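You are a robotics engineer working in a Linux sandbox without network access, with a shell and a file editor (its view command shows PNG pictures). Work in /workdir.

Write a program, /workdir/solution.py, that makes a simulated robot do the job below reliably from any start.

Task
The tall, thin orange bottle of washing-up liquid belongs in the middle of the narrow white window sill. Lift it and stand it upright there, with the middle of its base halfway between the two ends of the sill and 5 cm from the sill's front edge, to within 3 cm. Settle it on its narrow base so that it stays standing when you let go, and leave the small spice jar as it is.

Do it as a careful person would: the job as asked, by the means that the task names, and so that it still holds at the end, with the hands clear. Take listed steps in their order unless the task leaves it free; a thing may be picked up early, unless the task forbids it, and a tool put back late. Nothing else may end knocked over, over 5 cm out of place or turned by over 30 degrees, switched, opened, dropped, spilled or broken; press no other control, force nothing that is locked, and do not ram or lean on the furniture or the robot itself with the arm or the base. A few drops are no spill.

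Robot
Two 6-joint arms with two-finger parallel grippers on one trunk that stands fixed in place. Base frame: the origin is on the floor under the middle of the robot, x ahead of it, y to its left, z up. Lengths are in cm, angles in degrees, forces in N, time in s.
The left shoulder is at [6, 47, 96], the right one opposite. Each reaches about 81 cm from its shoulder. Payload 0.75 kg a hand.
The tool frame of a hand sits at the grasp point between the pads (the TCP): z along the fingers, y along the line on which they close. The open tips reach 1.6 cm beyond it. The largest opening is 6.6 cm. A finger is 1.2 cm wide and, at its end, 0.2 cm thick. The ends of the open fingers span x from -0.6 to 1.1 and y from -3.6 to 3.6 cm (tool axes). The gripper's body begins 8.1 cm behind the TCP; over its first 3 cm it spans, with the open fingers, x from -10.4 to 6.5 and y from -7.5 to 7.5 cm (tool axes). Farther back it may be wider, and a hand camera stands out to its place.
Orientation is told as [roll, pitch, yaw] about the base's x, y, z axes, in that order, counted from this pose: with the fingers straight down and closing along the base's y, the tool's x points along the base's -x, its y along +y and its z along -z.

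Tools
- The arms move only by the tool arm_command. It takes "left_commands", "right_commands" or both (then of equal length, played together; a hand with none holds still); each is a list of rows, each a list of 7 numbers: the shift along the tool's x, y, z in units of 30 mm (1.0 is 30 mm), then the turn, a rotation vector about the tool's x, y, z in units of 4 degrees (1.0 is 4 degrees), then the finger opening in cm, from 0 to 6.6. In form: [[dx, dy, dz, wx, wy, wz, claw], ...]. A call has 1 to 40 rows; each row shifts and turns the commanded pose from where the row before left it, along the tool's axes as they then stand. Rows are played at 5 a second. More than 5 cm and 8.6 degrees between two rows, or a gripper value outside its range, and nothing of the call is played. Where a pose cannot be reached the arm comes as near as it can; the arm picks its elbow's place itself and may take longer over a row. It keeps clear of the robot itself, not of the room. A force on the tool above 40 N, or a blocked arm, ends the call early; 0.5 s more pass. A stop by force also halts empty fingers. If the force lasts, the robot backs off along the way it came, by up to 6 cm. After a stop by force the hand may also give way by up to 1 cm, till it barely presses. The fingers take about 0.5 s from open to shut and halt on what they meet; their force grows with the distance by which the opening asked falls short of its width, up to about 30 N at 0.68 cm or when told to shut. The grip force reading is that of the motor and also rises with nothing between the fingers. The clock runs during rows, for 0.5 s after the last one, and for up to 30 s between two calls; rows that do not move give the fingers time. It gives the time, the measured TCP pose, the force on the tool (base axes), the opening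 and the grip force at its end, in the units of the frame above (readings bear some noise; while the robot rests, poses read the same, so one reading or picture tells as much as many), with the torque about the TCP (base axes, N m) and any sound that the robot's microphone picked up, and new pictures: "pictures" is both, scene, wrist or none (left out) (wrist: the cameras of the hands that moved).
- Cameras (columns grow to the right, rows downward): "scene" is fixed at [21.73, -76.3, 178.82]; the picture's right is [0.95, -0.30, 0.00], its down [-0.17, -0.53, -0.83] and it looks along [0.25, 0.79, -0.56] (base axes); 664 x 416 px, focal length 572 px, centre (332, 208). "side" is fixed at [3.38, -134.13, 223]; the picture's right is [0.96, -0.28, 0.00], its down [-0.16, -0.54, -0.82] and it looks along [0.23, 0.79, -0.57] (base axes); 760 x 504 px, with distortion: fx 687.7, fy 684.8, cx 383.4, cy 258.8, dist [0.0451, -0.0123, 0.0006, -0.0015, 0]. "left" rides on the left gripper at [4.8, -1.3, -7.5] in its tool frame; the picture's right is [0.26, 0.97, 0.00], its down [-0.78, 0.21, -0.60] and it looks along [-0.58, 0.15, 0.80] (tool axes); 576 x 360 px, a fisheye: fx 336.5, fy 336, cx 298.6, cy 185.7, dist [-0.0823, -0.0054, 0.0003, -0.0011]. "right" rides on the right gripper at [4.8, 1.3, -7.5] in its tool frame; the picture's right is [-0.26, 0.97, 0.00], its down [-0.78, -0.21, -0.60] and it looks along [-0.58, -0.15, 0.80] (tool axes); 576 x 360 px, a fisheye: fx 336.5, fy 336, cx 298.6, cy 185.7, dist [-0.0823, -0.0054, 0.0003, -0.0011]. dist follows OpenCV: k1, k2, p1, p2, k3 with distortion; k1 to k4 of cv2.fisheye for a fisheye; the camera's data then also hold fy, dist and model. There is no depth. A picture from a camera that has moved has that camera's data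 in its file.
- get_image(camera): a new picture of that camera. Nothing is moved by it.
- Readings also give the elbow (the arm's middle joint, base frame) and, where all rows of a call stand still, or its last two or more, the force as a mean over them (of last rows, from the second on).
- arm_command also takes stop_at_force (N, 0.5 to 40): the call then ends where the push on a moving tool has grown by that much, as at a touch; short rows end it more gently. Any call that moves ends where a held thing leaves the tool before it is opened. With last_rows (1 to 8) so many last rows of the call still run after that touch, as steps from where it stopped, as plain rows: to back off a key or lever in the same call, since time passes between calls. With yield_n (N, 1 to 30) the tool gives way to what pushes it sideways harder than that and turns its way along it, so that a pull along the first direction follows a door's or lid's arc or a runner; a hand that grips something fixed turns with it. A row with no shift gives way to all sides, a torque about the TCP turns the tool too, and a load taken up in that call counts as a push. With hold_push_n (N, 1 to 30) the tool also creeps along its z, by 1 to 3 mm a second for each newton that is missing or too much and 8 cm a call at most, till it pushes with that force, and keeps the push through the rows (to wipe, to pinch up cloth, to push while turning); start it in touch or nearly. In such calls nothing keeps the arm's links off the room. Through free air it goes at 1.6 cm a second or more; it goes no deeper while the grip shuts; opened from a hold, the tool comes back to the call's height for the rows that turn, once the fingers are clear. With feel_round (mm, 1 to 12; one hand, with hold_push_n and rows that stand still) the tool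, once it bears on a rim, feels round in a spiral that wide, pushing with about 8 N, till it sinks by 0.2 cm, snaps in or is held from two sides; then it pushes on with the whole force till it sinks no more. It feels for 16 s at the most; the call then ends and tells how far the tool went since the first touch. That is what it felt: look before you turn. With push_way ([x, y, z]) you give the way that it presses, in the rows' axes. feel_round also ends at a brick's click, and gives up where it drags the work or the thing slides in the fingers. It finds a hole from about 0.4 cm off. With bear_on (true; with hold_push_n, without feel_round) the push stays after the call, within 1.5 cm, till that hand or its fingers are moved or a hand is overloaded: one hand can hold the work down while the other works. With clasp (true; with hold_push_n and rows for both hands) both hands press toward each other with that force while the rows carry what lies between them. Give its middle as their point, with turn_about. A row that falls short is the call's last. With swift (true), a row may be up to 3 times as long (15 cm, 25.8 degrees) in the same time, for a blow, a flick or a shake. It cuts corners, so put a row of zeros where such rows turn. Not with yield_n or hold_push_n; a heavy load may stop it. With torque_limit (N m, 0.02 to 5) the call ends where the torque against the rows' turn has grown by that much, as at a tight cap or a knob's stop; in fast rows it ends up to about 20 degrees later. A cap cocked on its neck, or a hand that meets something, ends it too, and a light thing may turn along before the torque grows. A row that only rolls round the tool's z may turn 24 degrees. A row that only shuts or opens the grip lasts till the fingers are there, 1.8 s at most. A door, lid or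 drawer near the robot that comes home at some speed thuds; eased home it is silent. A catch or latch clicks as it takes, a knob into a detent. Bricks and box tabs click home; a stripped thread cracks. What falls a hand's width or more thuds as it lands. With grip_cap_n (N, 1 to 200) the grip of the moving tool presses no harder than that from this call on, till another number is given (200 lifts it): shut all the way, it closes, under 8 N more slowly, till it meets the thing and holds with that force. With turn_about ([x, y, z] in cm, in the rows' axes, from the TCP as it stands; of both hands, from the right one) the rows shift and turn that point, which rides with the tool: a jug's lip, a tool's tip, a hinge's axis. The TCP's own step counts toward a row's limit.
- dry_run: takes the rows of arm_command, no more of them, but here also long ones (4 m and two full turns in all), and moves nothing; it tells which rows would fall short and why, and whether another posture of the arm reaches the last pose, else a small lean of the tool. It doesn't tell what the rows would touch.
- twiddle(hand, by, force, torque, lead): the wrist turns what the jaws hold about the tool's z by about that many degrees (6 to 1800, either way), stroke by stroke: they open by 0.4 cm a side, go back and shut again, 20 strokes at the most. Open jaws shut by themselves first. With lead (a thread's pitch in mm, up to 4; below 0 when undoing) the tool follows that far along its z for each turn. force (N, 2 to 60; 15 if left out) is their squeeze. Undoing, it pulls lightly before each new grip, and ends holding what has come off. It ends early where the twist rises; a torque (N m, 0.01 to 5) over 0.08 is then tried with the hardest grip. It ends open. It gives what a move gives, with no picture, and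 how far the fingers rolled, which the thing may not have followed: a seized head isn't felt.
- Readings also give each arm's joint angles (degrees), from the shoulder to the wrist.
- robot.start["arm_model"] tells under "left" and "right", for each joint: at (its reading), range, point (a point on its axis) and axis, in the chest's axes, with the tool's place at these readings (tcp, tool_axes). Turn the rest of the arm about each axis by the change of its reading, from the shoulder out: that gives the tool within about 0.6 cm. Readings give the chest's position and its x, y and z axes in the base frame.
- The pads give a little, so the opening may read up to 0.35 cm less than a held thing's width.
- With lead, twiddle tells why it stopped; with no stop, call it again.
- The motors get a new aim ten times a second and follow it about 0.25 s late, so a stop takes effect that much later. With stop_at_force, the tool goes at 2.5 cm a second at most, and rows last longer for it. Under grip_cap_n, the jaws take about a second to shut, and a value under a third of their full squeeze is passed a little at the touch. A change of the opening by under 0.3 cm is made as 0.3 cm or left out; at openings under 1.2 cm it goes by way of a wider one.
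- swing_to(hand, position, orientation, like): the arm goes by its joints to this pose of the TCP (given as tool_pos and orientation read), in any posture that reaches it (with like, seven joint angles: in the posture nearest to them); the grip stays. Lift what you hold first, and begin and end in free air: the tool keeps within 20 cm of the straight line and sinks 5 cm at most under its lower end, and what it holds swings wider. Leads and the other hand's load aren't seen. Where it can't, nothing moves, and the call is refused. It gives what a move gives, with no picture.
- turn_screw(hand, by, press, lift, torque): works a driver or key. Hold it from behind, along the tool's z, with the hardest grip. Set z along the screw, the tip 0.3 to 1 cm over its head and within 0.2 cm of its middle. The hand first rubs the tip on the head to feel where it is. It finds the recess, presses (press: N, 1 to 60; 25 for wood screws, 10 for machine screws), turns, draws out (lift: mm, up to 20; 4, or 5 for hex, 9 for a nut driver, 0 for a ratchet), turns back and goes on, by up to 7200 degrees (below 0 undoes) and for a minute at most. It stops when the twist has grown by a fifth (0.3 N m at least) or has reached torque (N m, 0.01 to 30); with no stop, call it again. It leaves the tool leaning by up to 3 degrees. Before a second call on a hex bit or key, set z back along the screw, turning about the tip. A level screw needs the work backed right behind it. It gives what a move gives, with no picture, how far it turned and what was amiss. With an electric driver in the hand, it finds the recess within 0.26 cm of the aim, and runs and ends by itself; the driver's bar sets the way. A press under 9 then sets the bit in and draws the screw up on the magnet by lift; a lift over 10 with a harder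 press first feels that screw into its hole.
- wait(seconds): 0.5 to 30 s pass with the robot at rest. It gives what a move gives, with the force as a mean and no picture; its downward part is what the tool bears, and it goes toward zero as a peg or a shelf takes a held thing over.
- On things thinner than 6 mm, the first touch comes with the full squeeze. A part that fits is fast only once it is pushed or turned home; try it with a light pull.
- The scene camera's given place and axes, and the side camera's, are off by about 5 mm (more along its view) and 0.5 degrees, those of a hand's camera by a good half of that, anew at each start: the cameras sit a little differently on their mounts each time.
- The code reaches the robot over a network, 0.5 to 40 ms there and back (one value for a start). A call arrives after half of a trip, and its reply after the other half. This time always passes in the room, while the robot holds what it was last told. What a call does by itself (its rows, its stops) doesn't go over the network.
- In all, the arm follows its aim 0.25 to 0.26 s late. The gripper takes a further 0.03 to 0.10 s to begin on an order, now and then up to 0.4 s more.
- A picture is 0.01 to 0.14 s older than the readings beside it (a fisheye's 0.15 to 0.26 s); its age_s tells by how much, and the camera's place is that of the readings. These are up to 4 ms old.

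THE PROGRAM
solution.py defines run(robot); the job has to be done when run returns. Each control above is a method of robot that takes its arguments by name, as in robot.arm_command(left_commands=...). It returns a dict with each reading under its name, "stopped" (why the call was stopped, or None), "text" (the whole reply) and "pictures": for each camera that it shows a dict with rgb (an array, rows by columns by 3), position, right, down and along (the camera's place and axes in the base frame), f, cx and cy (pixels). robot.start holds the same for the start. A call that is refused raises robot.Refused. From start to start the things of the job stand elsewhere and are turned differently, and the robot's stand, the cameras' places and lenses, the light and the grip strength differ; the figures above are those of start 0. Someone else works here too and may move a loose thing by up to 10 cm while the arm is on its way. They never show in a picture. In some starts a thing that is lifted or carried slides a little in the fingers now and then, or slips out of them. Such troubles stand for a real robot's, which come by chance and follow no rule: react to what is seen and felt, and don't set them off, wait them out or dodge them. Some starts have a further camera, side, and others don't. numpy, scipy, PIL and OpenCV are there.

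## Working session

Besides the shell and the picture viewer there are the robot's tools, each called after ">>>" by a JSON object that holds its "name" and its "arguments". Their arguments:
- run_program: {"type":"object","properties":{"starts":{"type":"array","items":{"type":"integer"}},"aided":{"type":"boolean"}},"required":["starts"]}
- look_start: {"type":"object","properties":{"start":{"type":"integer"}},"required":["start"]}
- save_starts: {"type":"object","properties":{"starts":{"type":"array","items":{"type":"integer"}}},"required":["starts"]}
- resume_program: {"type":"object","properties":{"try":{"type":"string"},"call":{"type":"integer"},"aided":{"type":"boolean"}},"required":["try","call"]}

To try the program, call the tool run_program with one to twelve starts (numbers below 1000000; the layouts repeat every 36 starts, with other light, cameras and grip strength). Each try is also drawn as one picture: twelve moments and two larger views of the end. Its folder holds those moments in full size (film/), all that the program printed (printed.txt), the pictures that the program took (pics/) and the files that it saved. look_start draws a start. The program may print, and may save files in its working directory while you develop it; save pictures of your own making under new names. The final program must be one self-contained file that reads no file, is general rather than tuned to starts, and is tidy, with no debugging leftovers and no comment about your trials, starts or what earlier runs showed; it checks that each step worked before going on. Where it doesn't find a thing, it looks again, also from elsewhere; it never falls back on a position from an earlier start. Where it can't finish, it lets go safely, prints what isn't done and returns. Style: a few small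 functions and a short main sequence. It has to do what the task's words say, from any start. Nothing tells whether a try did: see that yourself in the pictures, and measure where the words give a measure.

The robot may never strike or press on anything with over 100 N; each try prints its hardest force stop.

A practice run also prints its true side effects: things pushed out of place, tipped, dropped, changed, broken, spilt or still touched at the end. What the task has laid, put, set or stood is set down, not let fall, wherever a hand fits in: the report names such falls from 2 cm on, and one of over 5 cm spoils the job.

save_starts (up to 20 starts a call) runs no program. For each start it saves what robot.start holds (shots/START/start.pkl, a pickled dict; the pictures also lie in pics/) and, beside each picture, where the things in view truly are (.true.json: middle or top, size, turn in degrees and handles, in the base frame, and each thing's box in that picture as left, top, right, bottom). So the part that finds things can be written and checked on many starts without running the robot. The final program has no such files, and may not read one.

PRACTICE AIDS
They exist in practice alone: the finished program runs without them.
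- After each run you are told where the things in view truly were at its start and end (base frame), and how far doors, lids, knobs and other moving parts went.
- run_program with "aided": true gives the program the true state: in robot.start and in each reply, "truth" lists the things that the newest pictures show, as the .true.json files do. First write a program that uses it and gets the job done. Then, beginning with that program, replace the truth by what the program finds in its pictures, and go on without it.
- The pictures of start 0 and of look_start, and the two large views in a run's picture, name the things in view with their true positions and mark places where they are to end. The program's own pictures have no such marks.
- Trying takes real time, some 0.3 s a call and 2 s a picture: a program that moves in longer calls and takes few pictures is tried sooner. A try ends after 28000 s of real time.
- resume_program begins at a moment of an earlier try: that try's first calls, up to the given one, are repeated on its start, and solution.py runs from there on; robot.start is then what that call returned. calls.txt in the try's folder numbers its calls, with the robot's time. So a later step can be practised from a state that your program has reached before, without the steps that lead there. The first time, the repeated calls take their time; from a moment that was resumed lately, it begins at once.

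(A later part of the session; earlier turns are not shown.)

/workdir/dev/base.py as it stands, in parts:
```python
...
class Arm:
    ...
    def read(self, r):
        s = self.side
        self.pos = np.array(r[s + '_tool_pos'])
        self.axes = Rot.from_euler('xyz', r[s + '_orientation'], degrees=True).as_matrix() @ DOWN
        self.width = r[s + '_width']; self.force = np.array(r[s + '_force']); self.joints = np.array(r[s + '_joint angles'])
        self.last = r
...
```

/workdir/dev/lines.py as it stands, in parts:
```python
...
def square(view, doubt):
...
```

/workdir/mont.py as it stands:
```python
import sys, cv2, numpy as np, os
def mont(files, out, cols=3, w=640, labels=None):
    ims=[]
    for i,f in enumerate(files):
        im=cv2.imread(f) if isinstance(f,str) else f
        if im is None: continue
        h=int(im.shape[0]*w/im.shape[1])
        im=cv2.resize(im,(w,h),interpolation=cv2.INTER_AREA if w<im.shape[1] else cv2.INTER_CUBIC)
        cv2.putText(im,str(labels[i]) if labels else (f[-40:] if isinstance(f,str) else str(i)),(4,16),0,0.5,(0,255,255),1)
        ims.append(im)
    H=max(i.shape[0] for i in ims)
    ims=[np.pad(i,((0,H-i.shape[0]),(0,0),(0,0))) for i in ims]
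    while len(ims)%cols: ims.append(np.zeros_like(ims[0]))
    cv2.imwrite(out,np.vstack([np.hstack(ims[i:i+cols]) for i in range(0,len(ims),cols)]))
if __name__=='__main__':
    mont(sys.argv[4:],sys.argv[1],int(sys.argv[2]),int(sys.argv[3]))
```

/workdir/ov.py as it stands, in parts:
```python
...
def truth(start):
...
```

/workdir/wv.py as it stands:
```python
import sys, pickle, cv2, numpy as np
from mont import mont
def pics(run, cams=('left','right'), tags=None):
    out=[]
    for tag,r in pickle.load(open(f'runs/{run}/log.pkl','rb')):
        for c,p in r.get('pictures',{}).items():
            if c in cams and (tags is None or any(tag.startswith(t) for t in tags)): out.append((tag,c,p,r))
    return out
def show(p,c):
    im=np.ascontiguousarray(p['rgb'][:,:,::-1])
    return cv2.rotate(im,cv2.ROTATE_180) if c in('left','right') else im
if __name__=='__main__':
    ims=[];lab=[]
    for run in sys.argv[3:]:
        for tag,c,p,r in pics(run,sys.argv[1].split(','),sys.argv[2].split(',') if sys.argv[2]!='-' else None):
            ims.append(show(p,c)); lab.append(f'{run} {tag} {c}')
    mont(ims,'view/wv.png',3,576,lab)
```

View /workdir/view/tips.png

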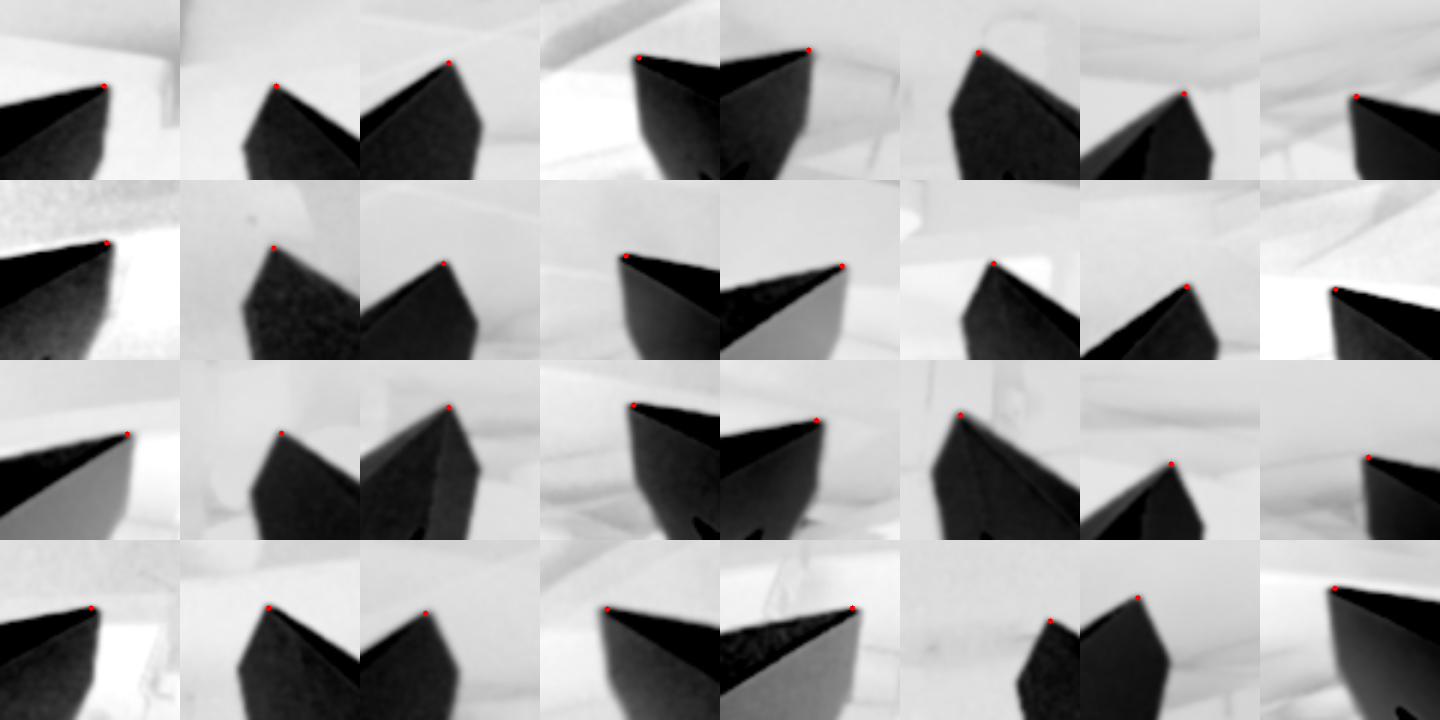

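View /workdir/view/wv.png

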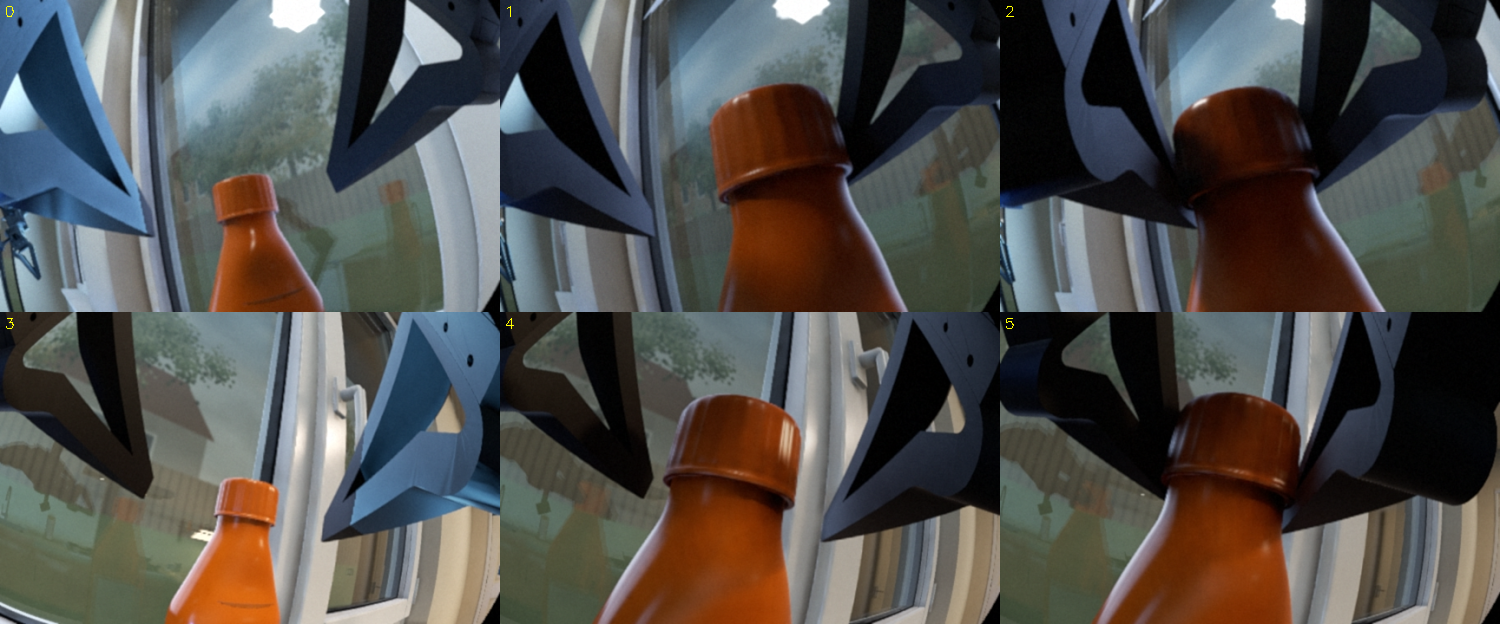

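```bash
cd /workdir; cat > dev/p1.py <<'E'
"""Stand the orange bottle of washing-up liquid in the middle of the window sill.

The sill's front edge and its two ends are measured in the pictures. The bottle is taken by its
round cap with a level hand, carried low over the sill and set down by feel; where one arm can't
reach both places, it is stood in between for the other. Lengths are in cm, angles in degrees.
"""
from collections import namedtuple
from itertools import product

import cv2
import numpy as np
from scipy.ndimage import gaussian_filter1d
from scipy.optimize import least_squares
from scipy.spatial.transform import Rotation

# The job
FROM_EDGE = 5.0
CLOSE_ENOUGH, ALLOWED = 1.5, 3.0
LIFT = 3.0
ROUNDS = 8

# The things
BOTTLE_HEIGHT, BOTTLE_RADIUS, CAP_RADIUS = 22.6, 3.9, 1.95
GRIP_BELOW_TOP = 1.3
JAR_HEIGHT, JAR_RADIUS = 10.3, 2.2
SILL_THICKNESS, SILL_LENGTH = 2.5, 128.8
FAR = 999.0
WINDOW = np.array([  # boxes to keep clear of, from the middle of the sill's front edge
    [[19.0, -FAR, -FAR], [FAR, FAR, FAR]],    # glass
    [[14.2, -FAR, -FAR], [FAR, 3.4, FAR]],    # mullion
    [[12.2, -FAR, -FAR], [FAR, -1.0, FAR]],   # sash
    [[14.2, 56.5, -FAR], [FAR, FAR, FAR]],    # frame
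    [[6.0, 62.0, -FAR], [FAR, FAR, FAR]],     # wall, left
    [[6.0, -FAR, -FAR], [FAR, -62.0, FAR]],   # wall, right
    [[7.0, -5.5, 31.0], [FAR, -3.1, 46.0]]])  # handle

# The robot; points are in the tool's axes, for the finger on the +y side
OPEN = 6.6
HAND_LENGTH, EASY_REACH, FULL_REACH = 20.0, 56.0, 59.0
MIRROR = np.array([1, -1, 1])
FINGER_CORNER = np.array([0.75, 3.33, 1.6])
FINGER = np.array([FINGER_CORNER, [-0.6, 3.3, 1.6], [-3.0, 3.3, -5.5], [-3.0, 9.0, -7.0],
                   [2.2, 7.0, -6.0], [2.0, 3.3, -3.0]])
HAND = np.array([[0, 3.6, 1.6], [0, 4.6, -1], [0, 5.8, -4], [-3.5, 7.5, -8.1], [-10.4, 2.5, -8.1]])
HAND = np.vstack([HAND, HAND * MIRROR])

Route = namedtuple('Route', 'cost arm spots headings')


class Trouble(Exception):
    """A step that can't be done."""


def unit(v):
    return v / np.linalg.norm(v, axis=-1, keepdims=True)


def bearing(v):
    return np.degrees(np.arctan2(v[..., 1], v[..., 0]))


# ---------------------------------------------------------------- seeing

class View:
    """A picture and its camera; `hidden` marks the pixels that fingers may cover."""

    def __init__(self, picture):
        self.rgb = np.asarray(picture['rgb'], np.float32)
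        self.pos = np.array(picture['position'], float)
        axes = np.column_stack([picture['right'], picture['down'], picture['along']])
        self.axes = Rotation.from_matrix(axes).as_matrix()
        self.lens = np.array([[picture['f'], 0, picture['cx']],
                              [0, picture.get('fy', picture['f']), picture['cy']], [0, 0, 1.0]])
        self.dist = np.array(picture.get('dist', np.zeros(5)), float)
        self.model = cv2.fisheye if picture.get('model') == 'fisheye' else cv2
        self.hidden = np.zeros(self.rgb.shape[:2], np.uint8)

    def pixels(self, points):
        q = (points.reshape(-1, 1, 3) - self.pos) @ self.axes
        q[..., 2] = np.maximum(q[..., 2], 0.05 * np.linalg.norm(q, axis=-1))
        px = self.model.projectPoints(q, np.zeros(3), np.zeros(3), self.lens, self.dist)[0]
        return px.reshape(points.shape[:-1] + (2,))

    def rays(self, px):
        flat = self.model.undistortPoints(px.reshape(-1, 1, 2).astype(float), self.lens, self.dist)
        q = np.column_stack([flat[:, 0], np.ones(len(flat))])
        return unit(q @ self.axes.T).reshape(px.shape[:-1] + (3,))

    def sample(self, image, points):
        """The image's values at these points of the room; nan where they are out of sight."""
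        px = self.pixels(points).reshape(len(points), -1, 2).astype(np.float32)
        image = np.where(self.hidden, np.nan, image).astype(np.float32)
        values = cv2.remap(image, px, None, cv2.INTER_LINEAR, borderValue=np.nan)
        return values.reshape(points.shape[:-1])


def orange(rgb):
    red, green, blue = np.moveaxis(cv2.GaussianBlur(rgb, (0, 0), 0.8), 2, 0)
    return (red > 1.55 * green + 6) & (red > 1.9 * blue + 6)


def yellow(rgb):
    red, green, blue = np.moveaxis(cv2.GaussianBlur(rgb, (0, 0), 0.8), 2, 0)
    return (red < 1.5 * green) & (red > 0.95 * green) & (green > 1.6 * blue + 15)


def straight_edges(view):
    """The ends of the picture's straight edges as rays, and the edges' lengths in pixels."""
    grey = cv2.GaussianBlur(np.sqrt(view.rgb.mean(2) * 255), (0, 0), 0.7).astype(np.uint8)
    found = cv2.createLineSegmentDetector(cv2.LSD_REFINE_STD, 0.8, 0.6, 0.7).detect(grey)[0]
    if found is None:
        return np.zeros((0, 2, 3)), np.zeros(0)
    ends = found.reshape(-1, 2, 2)
    length = np.linalg.norm(ends[:, 1] - ends[:, 0], axis=1)
    column, row = np.clip(ends.mean(1), 0, np.array(grey.shape[::-1]) - 1).astype(int).T
    keep = (length > 8) & (view.hidden[row, column] == 0)
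    return view.rays(ends)[keep], length[keep]


def slants(edges):
    """By how much (radians) each edge misses running along x, y and z."""
    normal = unit(np.cross(edges[:, 0], edges[:, 1]))
    return normal / np.sqrt(np.maximum(1 - unit(edges.sum(1)) ** 2, 0.02))


def square_up(view, doubt):
    """Turn the view till the room's edges run along the base's axes; returns that turn."""
    edges, length = straight_edges(view)
    blur = np.hypot(2.2 / length ** 1.5, 0.002)
    turn = np.zeros(3)

    def turned(by):
        return edges @ Rotation.from_rotvec(by).as_matrix().T

    for gate in (3 * doubt, 1.5 * doubt, 0.7 * doubt, 0.02, 0.01):
        slant = np.abs(slants(turned(turn)))
        used = np.flatnonzero((slant.min(1) < gate + 2 * blur) & (length > 15))

        def misfit(by):
            miss = slants(turned(by))[used, slant[used].argmin(1)] / np.hypot(blur[used], gate / 5)
            return np.r_[np.sign(miss) * np.sqrt(2 * np.log1p(miss ** 2 / 2)), by / doubt]

        turn = least_squares(misfit, turn).x
    edges = turned(turn)
    along = (np.abs(slants(edges)[:, 1]) < 0.03 + 3 * blur) & (edges[:, 1, 1] < edges[:, 0, 1])
    view.ledges = edges[along], length[along]  # edges along the wall that are lighter above
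    view.axes = Rotation.from_rotvec(turn).as_matrix() @ view.axes
    return turn


def elevation(v):
    """The angle of a direction as seen along the wall."""
    return np.degrees(np.arctan2(v[..., 2], v[..., 0]))


def find_front_edge(views):
    """The x and z at which all views agree on the upper and lower edge of the sill's front."""
    grid = np.stack(np.meshgrid(np.arange(25, 80, 0.15), 0, np.arange(80, 120, 0.15)), -1).reshape(-1, 3)
    angles = np.arange(-180, 180, 0.05)
    votes = np.zeros(len(grid))
    for view in views:
        edges, length = view.ledges
        spread = (0.8 if view.model is cv2.fisheye else 0.4) / 0.05
        seen = np.histogram(elevation(edges.sum(1)), angles, weights=length)[0]
        seen = np.tanh(gaussian_filter1d(seen, spread, output=float) * spread / 120)
        for depth in (0, SILL_THICKNESS):
            votes += np.interp(elevation(grid - [0, 0, depth] - view.pos), angles[1:] - 0.025, seen)
    return grid[votes.argmax()]


def find_ends(views, front):
    """The y between which the front edge shows, or None unless bare wall is seen beyond both."""
    ys = np.arange(-150, 150, 0.2)
    line = front + ys[:, None] * [0, 1, 0]
    found, looked = np.zeros(len(ys)), np.zeros(len(ys))
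    for view in views:
        edges, shows = view.ledges[0], np.zeros(len(ys), bool)
        for depth in (0, SILL_THICKNESS):
            to = front - [0, 0, depth] - view.pos
            away = np.hypot(to[0], to[2])
            on = np.radians(np.abs(elevation(edges.sum(1)) - elevation(to))) * away < 1.0
            spans = view.pos[1] + away * edges[on, :, 1] / np.hypot(edges[on, :, 0], edges[on, :, 2])
            shows |= ((ys > spans[:, 1:]) & (ys < spans[:, :1])).any(0)
        visible = np.isfinite(view.sample(view.hidden, line - [0, 0, SILL_THICKNESS / 2]))
        weight = visible / np.linalg.norm(line - view.pos, axis=1) ** 4
        found += weight * shows
        looked += weight
    total = np.cumsum(np.where(looked > 0, found / (looked + 1e-30) - 0.4, 0))
    left = (total - np.minimum.accumulate(total)).argmax()
    right = left - total[left::-1].argmin()
    if looked[right - 10:right].all() and looked[left:left + 10].all():
        return ys[right], ys[left] + 0.2
    return None


def find_lid(views, sill, colour, height, body=0.0):
    """The spot on the sill of an upright thing with a round lid of this colour, and the views
    that show it there. The colour has to go on for `body` below the lid's top."""
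    masks = [cv2.GaussianBlur(colour(view.rgb).astype(np.float32), (0, 0), 1.0) for view in views]
    inside = [(u, -h) for u in (-1.5, -0.75, 0, 0.75, 1.5) for h in (0.7, 1.4)]
    inside += [(u, -h) for u in (-1, 0, 1) for h in np.arange(3, body, 2)]
    outside = [(u, -0.8) for u in (-3.2, -2.8, -2.4, 2.4, 2.8, 3.2)] + [(-1, 3), (1, 3)]
    across, up = np.array(inside + outside).T
    spot = sill + [8, 0, 0]
    for reach_x, reach_y, step in ((9, SILL_LENGTH / 2, 0.75), (1.2, 1.2, 0.1)):
        offsets = np.meshgrid(np.arange(-reach_x, reach_x, step), np.arange(-reach_y, reach_y, step), 0)
        spots = spot + np.stack(offsets, -1).reshape(-1, 3)
        scores = []
        for view, mask in zip(views, masks):
            side = unit(np.cross(spots - view.pos, [0, 0, 1]))
            points = spots[:, None] + across[:, None] * side[:, None] + (height + up)[:, None] * [0, 0, 1]
            values = view.sample(mask, points)
            score = values[:, :len(inside)].mean(1) - values[:, len(inside):].mean(1)
            scores.append(np.nan_to_num(score).clip(0))
        total = np.sum(np.square(scores), 0)
        spot = spots[total >= total.max() - 0.03].mean(0) if step < 0.5 else spots[total.argmax()]
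    return spot, [view for view, score in zip(views, scores) if score[total.argmax()] > 0.55]


def find_cap_top(view, expected):
    """The middle of the cap's top, from the cap's outline in a close view, or None."""
    mask = cv2.morphologyEx(orange(view.rgb).astype(np.uint8), cv2.MORPH_CLOSE, np.ones((7, 7)))
    outlines = cv2.findContours(mask, cv2.RETR_EXTERNAL, cv2.CHAIN_APPROX_NONE)[0]
    outline = max(outlines, key=cv2.contourArea, default=None)
    if outline is None or cv2.contourArea(outline) < 800:
        return None
    rays = view.rays(outline[:, 0])
    slope = rays[:, 2] / np.hypot(rays[:, 0], rays[:, 1])
    angle, rim = bearing(rays), np.sort(slope)[-8]
    middle = np.median(angle[slope > 0.97 * rim])
    distance = np.linalg.norm((expected - view.pos)[:2])
    for _ in range(4):
        top = rim * (distance - CAP_RADIUS + 0.15)
        band = np.abs(slope * np.sqrt(distance ** 2 - CAP_RADIUS ** 2) - (top - 1.1)) < 0.6
        left, right = angle[band & (angle > middle)], angle[band & (angle < middle)]
        if min(len(left), len(right)) < 6:
            return None
        left, right = np.percentile(left, 60), np.percentile(right, 40)
        middle, distance = (left + right) / 2, CAP_RADIUS / np.sin(np.radians(left - right) / 2)
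    middle = np.radians(middle)
    return view.pos + [distance * np.cos(middle), distance * np.sin(middle), top]


def find_finger_corner(redness, near, side):
    """The pixel of a fingertip's corner: the top of the dark blue patch around `near`."""
    corner = np.maximum(near.round().astype(int) - 40, 0)
    patch = redness[corner[1]:corner[1] + 80, corner[0]:corner[0] + 80]
    dark = patch < 0.41 * (np.percentile(patch, 10) + np.median(patch[:12]))
    count, labels, stats, _ = cv2.connectedComponentsWithStats(dark.astype(np.uint8))
    if count < 2:
        return near
    rows, columns = np.nonzero(labels == 1 + stats[1:, cv2.CC_STAT_AREA].argmax())
    first = np.argsort(rows + 0.3 * side * columns)[:3]
    return corner + [columns[first].mean(), rows[first].mean()]


def camera_offset(views):
    """By how much a hand's camera sits off its given place (tool axes), told by the fingertips."""
    redness = np.median([(v.rgb[..., 0] + 4) ** 2 / (v.rgb[..., 2] + 4) for v in views], 0)
    redness = cv2.GaussianBlur(redness, (0, 0), 0.8)
    view = views[-1]
    tips = view.tcp + np.array([FINGER_CORNER, FINGER_CORNER * MIRROR]) @ view.tool.T
    seen = [find_finger_corner(redness, near, side) for near, side in zip(view.pixels(tips), (1, -1))]
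    fit = least_squares(lambda by: np.r_[(view.pixels(tips - view.tool @ by) - seen).ravel(), by / 0.4], np.zeros(3))
    return fit.x if np.abs(fit.fun).max() < 5 else np.zeros(3)
E
cat > off.py <<'E'
import pickle, time, sys
exec(open('dev/p1.py').read())
from ov import truth
from wv import pics
from mont import mont
np.set_printoptions(suppress=True, precision=2, linewidth=200)
DOWN=np.diag([-1.,1,-1])
def hview(p,r,side,off=np.zeros(3)):
    v=View(p); v.tcp=np.array(r[side+'_tool_pos']); v.tool=Rotation.from_euler('xyz',r[side+'_orientation'],degrees=True).as_matrix()@DOWN
    v.pos=v.pos+v.tool@off
    for f in (FINGER,FINGER*MIRROR):
        pts=np.linspace(f[:,None],f[None],8).reshape(-1,3)
        cv2.fillConvexPoly(v.hidden,cv2.convexHull(v.pixels(v.tcp+pts@v.tool.T).astype(np.int32)),1)
    v.hidden=cv2.dilate(v.hidden,np.ones((13,13)))
    return v
if __name__=='__main__':
  ims=[]
  for s in [36,37,41,44,52,57,60,66]:
    t=time.time(); S,B,yaw,J=truth(s); S=S+[-6,0,0]; hv=[]
    for side in ('left','right'):
        P=pics(f'006_start{s}',(side,),['survey'])
        off=camera_offset([hview(p,r,side) for _,_,p,r in P])
        vs=[hview(p,r,side,off) for _,_,p,r in P]
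        for v in vs: square_up(v,0.05)
        hv+=vs; print('   off',off,end='')
        im=vs[1].rgb.copy(); im[...,0]+=60*vs[1].hidden; ims.append(np.ascontiguousarray(im.clip(0,255).astype(np.uint8)[::-1,::-1,::-1]))
    fv=[View(p) for _,_,p,r in pics(f'006_start{s}',('scene','side'),['scene','side'])]
    for v in fv: square_up(v,0.012)
    f=find_front_edge(hv+fv); e=find_ends(hv,f)
    print(); print(s,'front err',(f-S)[[0,2]],'ends',None if e is None else np.array(e)-S[1],end=' ')
    sill=np.array([f[0],np.mean(e) if e else S[1],f[2]])
    b,sb=find_lid(hv+fv,sill,orange,BOTTLE_HEIGHT,8); j,sj=find_lid(hv+fv,sill,yellow,JAR_HEIGHT)
    print('bottle',(b-B)[:2],len(sb),'jar',(j-J)[:2],len(sj),f'{time.time()-t:.1f}s')
  mont(ims[:6],'view/ov.png',3,500)
E
python3 off.py
```

```text
   off [ 0.16 -0.07  0.02]   off [-0.19 -0.17  0.14]
36 front err [-0.3  -0.05] ends None bottle [0.13 0.04] 4 jar [ 0.1 -0. ] 3 1.2s
   off [-0.18  0.23 -0.16]   off [ 0.3  -0.11  0.07]
37 front err [ 2.7  -2.75] ends [-67.4  65.6] bottle [0.45 0.37] 4 jar [3.07 7.02] 1 1.2s
   off [-0.04 -0.02 -0.13]   off [-0.02 -0.    0.21]
41 front err [ 0.25 -0.65] ends [-65.6  65.2] bottle [-0.2 -0. ] 3 jar [-0.15  0.05] 2 1.5s
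   off [ 0.31 -0.21 -0.37]   off [ 0.61  0.08 -0.26]
44 front err [ 2.4 -1.7] ends [-65.8  66.2] bottle [ 0.2 -0.7] 3 jar [7.47 1.21] 2 1.3s
   off [ 0.14 -0.28 -0.38]   off [-0.34 -0.17  0.03]
52 front err [ 0.25 -0.2 ] ends [-64.6  64.6] bottle [-0.01 -0.76] 3 jar [-0.15  0.25] 3 1.3s
   off [ 0.21  0.19 -0.76]   off [ 0.16 -0.12  0.5 ]
57 front err [ 0.3 -0.5] ends [-64.6  65.2] bottle [-0.1   0.75] 4 jar [0.42 0.67] 2 1.0s
   off [-0.02  0.1  -0.03]   off [-0.12  0.22  0.1 ]
60 front err [-0.4 -0.2] ends [-64.6  65.4] bottle [0.14 0.67] 4 jar [-0.18  0.7 ] 1 1.4s
   off [-0.32 -0.51  0.46]   off [-0.44  0.16  0.31]
66 front err [-0.05 -0.2 ] ends [-64.8  65.2] bottle [0.11 0.12] 4 jar [-0.12  0.76] 1 1.3s
```

View /workdir/view/ov.png

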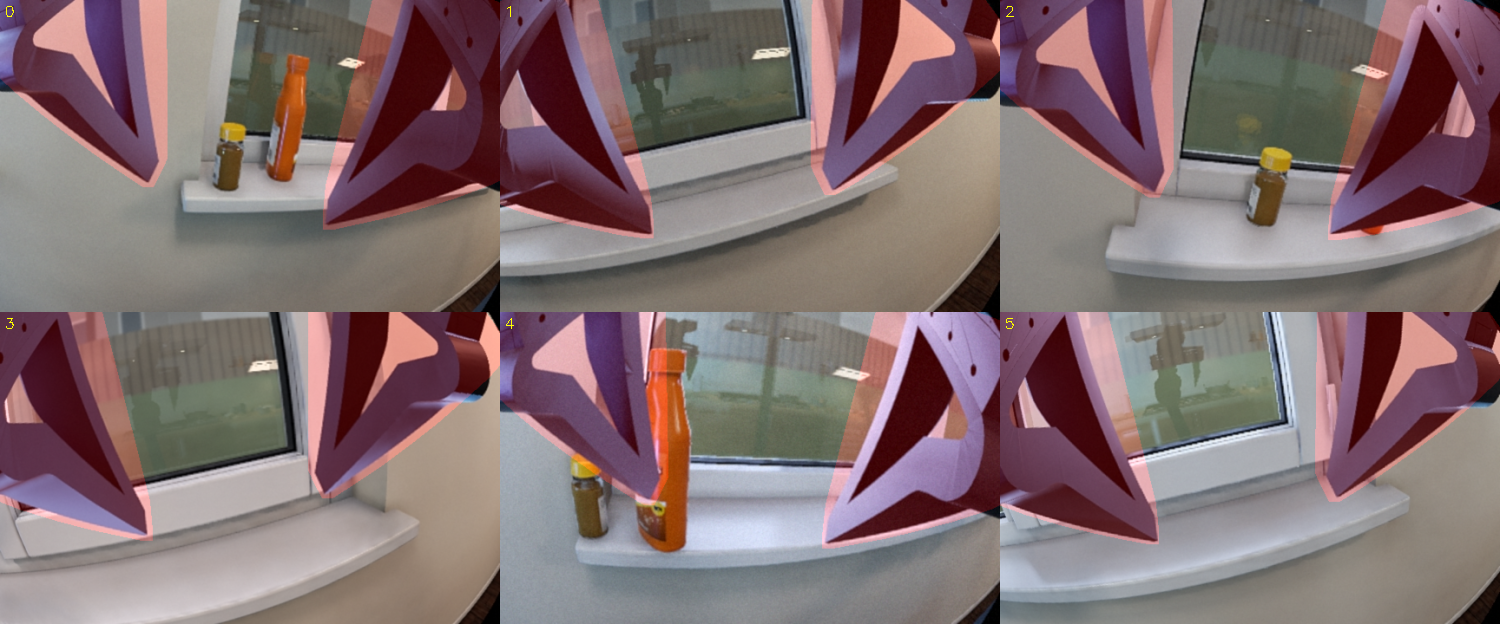

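```bash
cd /workdir && ls && ls dev runs && cat dev/p1.py
```

```text
dev
mont.py
off.py
ov.py
pics
runs
shots
solution.py
sq.py
start0
summ.py
tips.py
view
views.pkl
vote.py
wv.py
dev:
base.py
cam.py
e1.py
e2.py
e3.py
lines.py
p1.py

runs:
002_start1
004_start0
004_start12
004_start4
005_start10
005_start2
005_start25
006_start36
006_start37
006_start41
006_start44
006_start52
006_start57
006_start60
006_start66
"""Stand the orange bottle of washing-up liquid in the middle of the window sill.

The sill's front edge and its two ends are measured in the pictures. The bottle is taken by its
round cap with a level hand, carried low over the sill and set down by feel; where one arm can't
reach both places, it is stood in between for the other. Lengths are in cm, angles in degrees.
"""
from collections import namedtuple
from itertools import product

import cv2
import numpy as np
from scipy.ndimage import gaussian_filter1d
from scipy.optimize import least_squares
from scipy.spatial.transform import Rotation

# The job
FROM_EDGE = 5.0
CLOSE_ENOUGH, ALLOWED = 1.5, 3.0
LIFT = 3.0
ROUNDS = 8

# The things
BOTTLE_HEIGHT, BOTTLE_RADIUS, CAP_RADIUS = 22.6, 3.9, 1.95
GRIP_BELOW_TOP = 1.3
JAR_HEIGHT, JAR_RADIUS = 10.3, 2.2
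SILL_THICKNESS, SILL_LENGTH = 2.5, 128.8
FAR = 999.0
WINDOW = np.array([  # boxes to keep clear of, from the middle of the sill's front edge
    [[19.0, -FAR, -FAR], [FAR, FAR, FAR]],    # glass
    [[14.2, -FAR, -FAR], [FAR, 3.4, FAR]],    # mullion
    [[12.2, -FAR, -FAR], [FAR, -1.0, FAR]],   # sash
    [[14.2, 56.5, -FAR], [FAR, FAR, FAR]],    # frame
    [[6.0, 62.0, -FAR], [FAR, FAR, FAR]],     # wall, left
    [[6.0, -FAR, -FAR], [FAR, -62.0, FAR]],   # wall, right
    [[7.0, -5.5, 31.0], [FAR, -3.1, 46.0]]])  # handle

# The robot; points are in the tool's axes, for the finger on the +y side
OPEN = 6.6
HAND_LENGTH, EASY_REACH, FULL_REACH = 20.0, 56.0, 59.0
MIRROR = np.array([1, -1, 1])
FINGER_CORNER = np.array([0.75, 3.33, 1.6])
FINGER = np.array([FINGER_CORNER, [-0.6, 3.3, 1.6], [-3.0, 3.3, -5.5], [-3.0, 9.0, -7.0],
                   [2.2, 7.0, -6.0], [2.0, 3.3, -3.0]])
HAND = np.array([[0, 3.6, 1.6], [0, 4.6, -1], [0, 5.8, -4], [-3.5, 7.5, -8.1], [-10.4, 2.5, -8.1]])
HAND = np.vstack([HAND, HAND * MIRROR])

Route = namedtuple('Route', 'cost arm spots headings')


class Trouble(Exception):
    """A step that can't be done."""


def unit(v):
    return v / np.linalg.norm(v, axis=-1, keepdims=True)


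def bearing(v):
    return np.degrees(np.arctan2(v[..., 1], v[..., 0]))


# ---------------------------------------------------------------- seeing

class View:
    """A picture and its camera; `hidden` marks the pixels that fingers may cover."""

    def __init__(self, picture):
        self.rgb = np.asarray(picture['rgb'], np.float32)
        self.pos = np.array(picture['position'], float)
        axes = np.column_stack([picture['right'], picture['down'], picture['along']])
        self.axes = Rotation.from_matrix(axes).as_matrix()
        self.lens = np.array([[picture['f'], 0, picture['cx']],
                              [0, picture.get('fy', picture['f']), picture['cy']], [0, 0, 1.0]])
        self.dist = np.array(picture.get('dist', np.zeros(5)), float)
        self.model = cv2.fisheye if picture.get('model') == 'fisheye' else cv2
        self.hidden = np.zeros(self.rgb.shape[:2], np.uint8)

    def pixels(self, points):
        q = (points.reshape(-1, 1, 3) - self.pos) @ self.axes
        q[..., 2] = np.maximum(q[..., 2], 0.05 * np.linalg.norm(q, axis=-1))
        px = self.model.projectPoints(q, np.zeros(3), np.zeros(3), self.lens, self.dist)[0]
        return px.reshape(points.shape[:-1] + (2,))

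    def rays(self, px):
        flat = self.model.undistortPoints(px.reshape(-1, 1, 2).astype(float), self.lens, self.dist)
        q = np.column_stack([flat[:, 0], np.ones(len(flat))])
        return unit(q @ self.axes.T).reshape(px.shape[:-1] + (3,))

    def sample(self, image, points):
        """The image's values at these points of the room; nan where they are out of sight."""
        px = self.pixels(points).reshape(len(points), -1, 2).astype(np.float32)
        image = np.where(self.hidden, np.nan, image).astype(np.float32)
        values = cv2.remap(image, px, None, cv2.INTER_LINEAR, borderValue=np.nan)
        return values.reshape(points.shape[:-1])


def orange(rgb):
    red, green, blue = np.moveaxis(cv2.GaussianBlur(rgb, (0, 0), 0.8), 2, 0)
    return (red > 1.55 * green + 6) & (red > 1.9 * blue + 6)


def yellow(rgb):
    red, green, blue = np.moveaxis(cv2.GaussianBlur(rgb, (0, 0), 0.8), 2, 0)
    return (red < 1.5 * green) & (red > 0.95 * green) & (green > 1.6 * blue + 15)


def straight_edges(view):
    """The ends of the picture's straight edges as rays, and the edges' lengths in pixels."""
    grey = cv2.GaussianBlur(np.sqrt(view.rgb.mean(2) * 255), (0, 0), 0.7).astype(np.uint8)
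    found = cv2.createLineSegmentDetector(cv2.LSD_REFINE_STD, 0.8, 0.6, 0.7).detect(grey)[0]
    if found is None:
        return np.zeros((0, 2, 3)), np.zeros(0)
    ends = found.reshape(-1, 2, 2)
    length = np.linalg.norm(ends[:, 1] - ends[:, 0], axis=1)
    column, row = np.clip(ends.mean(1), 0, np.array(grey.shape[::-1]) - 1).astype(int).T
    keep = (length > 8) & (view.hidden[row, column] == 0)
    return view.rays(ends)[keep], length[keep]


def slants(edges):
    """By how much (radians) each edge misses running along x, y and z."""
    normal = unit(np.cross(edges[:, 0], edges[:, 1]))
    return normal / np.sqrt(np.maximum(1 - unit(edges.sum(1)) ** 2, 0.02))


def square_up(view, doubt):
    """Turn the view till the room's edges run along the base's axes; returns that turn."""
    edges, length = straight_edges(view)
    blur = np.hypot(2.2 / length ** 1.5, 0.002)
    turn = np.zeros(3)

    def turned(by):
        return edges @ Rotation.from_rotvec(by).as_matrix().T

    for gate in (3 * doubt, 1.5 * doubt, 0.7 * doubt, 0.02, 0.01):
        slant = np.abs(slants(turned(turn)))
        used = np.flatnonzero((slant.min(1) < gate + 2 * blur) & (length > 15))

        def misfit(by):
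            miss = slants(turned(by))[used, slant[used].argmin(1)] / np.hypot(blur[used], gate / 5)
            return np.r_[np.sign(miss) * np.sqrt(2 * np.log1p(miss ** 2 / 2)), by / doubt]

        turn = least_squares(misfit, turn).x
    edges = turned(turn)
    along = (np.abs(slants(edges)[:, 1]) < 0.03 + 3 * blur) & (edges[:, 1, 1] < edges[:, 0, 1])
    view.ledges = edges[along], length[along]  # edges along the wall that are lighter above
    view.axes = Rotation.from_rotvec(turn).as_matrix() @ view.axes
    return turn


def elevation(v):
    """The angle of a direction as seen along the wall."""
    return np.degrees(np.arctan2(v[..., 2], v[..., 0]))


def find_front_edge(views):
    """The x and z at which all views agree on the upper and lower edge of the sill's front."""
    grid = np.stack(np.meshgrid(np.arange(25, 80, 0.15), 0, np.arange(80, 120, 0.15)), -1).reshape(-1, 3)
    angles = np.arange(-180, 180, 0.05)
    votes = np.zeros(len(grid))
    for view in views:
        edges, length = view.ledges
        spread = (0.8 if view.model is cv2.fisheye else 0.4) / 0.05
        seen = np.histogram(elevation(edges.sum(1)), angles, weights=length)[0]
        seen = np.tanh(gaussian_filter1d(seen, spread, output=float) * spread / 120)
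        for depth in (0, SILL_THICKNESS):
            votes += np.interp(elevation(grid - [0, 0, depth] - view.pos), angles[1:] - 0.025, seen)
    return grid[votes.argmax()]


def find_ends(views, front):
    """The y between which the front edge shows, or None unless bare wall is seen beyond both."""
    ys = np.arange(-150, 150, 0.2)
    line = front + ys[:, None] * [0, 1, 0]
    found, looked = np.zeros(len(ys)), np.zeros(len(ys))
    for view in views:
        edges, shows = view.ledges[0], np.zeros(len(ys), bool)
        for depth in (0, SILL_THICKNESS):
            to = front - [0, 0, depth] - view.pos
            away = np.hypot(to[0], to[2])
            on = np.radians(np.abs(elevation(edges.sum(1)) - elevation(to))) * away < 1.0
            spans = view.pos[1] + away * edges[on, :, 1] / np.hypot(edges[on, :, 0], edges[on, :, 2])
            shows |= ((ys > spans[:, 1:]) & (ys < spans[:, :1])).any(0)
        visible = np.isfinite(view.sample(view.hidden, line - [0, 0, SILL_THICKNESS / 2]))
        weight = visible / np.linalg.norm(line - view.pos, axis=1) ** 4
        found += weight * shows
        looked += weight
    total = np.cumsum(np.where(looked > 0, found / (looked + 1e-30) - 0.4, 0))
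    left = (total - np.minimum.accumulate(total)).argmax()
    right = left - total[left::-1].argmin()
    if looked[right - 10:right].all() and looked[left:left + 10].all():
        return ys[right], ys[left] + 0.2
    return None


def find_lid(views, sill, colour, height, body=0.0):
    """The spot on the sill of an upright thing with a round lid of this colour, and the views
    that show it there. The colour has to go on for `body` below the lid's top."""
    masks = [cv2.GaussianBlur(colour(view.rgb).astype(np.float32), (0, 0), 1.0) for view in views]
    inside = [(u, -h) for u in (-1.5, -0.75, 0, 0.75, 1.5) for h in (0.7, 1.4)]
    inside += [(u, -h) for u in (-1, 0, 1) for h in np.arange(3, body, 2)]
    outside = [(u, -0.8) for u in (-3.2, -2.8, -2.4, 2.4, 2.8, 3.2)] + [(-1, 3), (1, 3)]
    across, up = np.array(inside + outside).T
    spot = sill + [8, 0, 0]
    for reach_x, reach_y, step in ((9, SILL_LENGTH / 2, 0.75), (1.2, 1.2, 0.1)):
        offsets = np.meshgrid(np.arange(-reach_x, reach_x, step), np.arange(-reach_y, reach_y, step), 0)
        spots = spot + np.stack(offsets, -1).reshape(-1, 3)
        scores = []
        for view, mask in zip(views, masks):
            side = unit(np.cross(spots - view.pos, [0, 0, 1]))
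            points = spots[:, None] + across[:, None] * side[:, None] + (height + up)[:, None] * [0, 0, 1]
            values = view.sample(mask, points)
            score = values[:, :len(inside)].mean(1) - values[:, len(inside):].mean(1)
            scores.append(np.nan_to_num(score).clip(0))
        total = np.sum(np.square(scores), 0)
        spot = spots[total >= total.max() - 0.03].mean(0) if step < 0.5 else spots[total.argmax()]
    return spot, [view for view, score in zip(views, scores) if score[total.argmax()] > 0.55]


def find_cap_top(view, expected):
    """The middle of the cap's top, from the cap's outline in a close view, or None."""
    mask = cv2.morphologyEx(orange(view.rgb).astype(np.uint8), cv2.MORPH_CLOSE, np.ones((7, 7)))
    outlines = cv2.findContours(mask, cv2.RETR_EXTERNAL, cv2.CHAIN_APPROX_NONE)[0]
    outline = max(outlines, key=cv2.contourArea, default=None)
    if outline is None or cv2.contourArea(outline) < 800:
        return None
    rays = view.rays(outline[:, 0])
    slope = rays[:, 2] / np.hypot(rays[:, 0], rays[:, 1])
    angle, rim = bearing(rays), np.sort(slope)[-8]
    middle = np.median(angle[slope > 0.97 * rim])
    distance = np.linalg.norm((expected - view.pos)[:2])
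    for _ in range(4):
        top = rim * (distance - CAP_RADIUS + 0.15)
        band = np.abs(slope * np.sqrt(distance ** 2 - CAP_RADIUS ** 2) - (top - 1.1)) < 0.6
        left, right = angle[band & (angle > middle)], angle[band & (angle < middle)]
        if min(len(left), len(right)) < 6:
            return None
        left, right = np.percentile(left, 60), np.percentile(right, 40)
        middle, distance = (left + right) / 2, CAP_RADIUS / np.sin(np.radians(left - right) / 2)
    middle = np.radians(middle)
    return view.pos + [distance * np.cos(middle), distance * np.sin(middle), top]


def find_finger_corner(redness, near, side):
    """The pixel of a fingertip's corner: the top of the dark blue patch around `near`."""
    corner = np.maximum(near.round().astype(int) - 40, 0)
    patch = redness[corner[1]:corner[1] + 80, corner[0]:corner[0] + 80]
    dark = patch < 0.41 * (np.percentile(patch, 10) + np.median(patch[:12]))
    count, labels, stats, _ = cv2.connectedComponentsWithStats(dark.astype(np.uint8))
    if count < 2:
        return near
    rows, columns = np.nonzero(labels == 1 + stats[1:, cv2.CC_STAT_AREA].argmax())
    first = np.argsort(rows + 0.3 * side * columns)[:3]
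    return corner + [columns[first].mean(), rows[first].mean()]


def camera_offset(views):
    """By how much a hand's camera sits off its given place (tool axes), told by the fingertips."""
    redness = np.median([(v.rgb[..., 0] + 4) ** 2 / (v.rgb[..., 2] + 4) for v in views], 0)
    redness = cv2.GaussianBlur(redness, (0, 0), 0.8)
    view = views[-1]
    tips = view.tcp + np.array([FINGER_CORNER, FINGER_CORNER * MIRROR]) @ view.tool.T
    seen = [find_finger_corner(redness, near, side) for near, side in zip(view.pixels(tips), (1, -1))]
    fit = least_squares(lambda by: np.r_[(view.pixels(tips - view.tool @ by) - seen).ravel(), by / 0.4], np.zeros(3))
    return fit.x if np.abs(fit.fun).max() < 5 else np.zeros(3)
```

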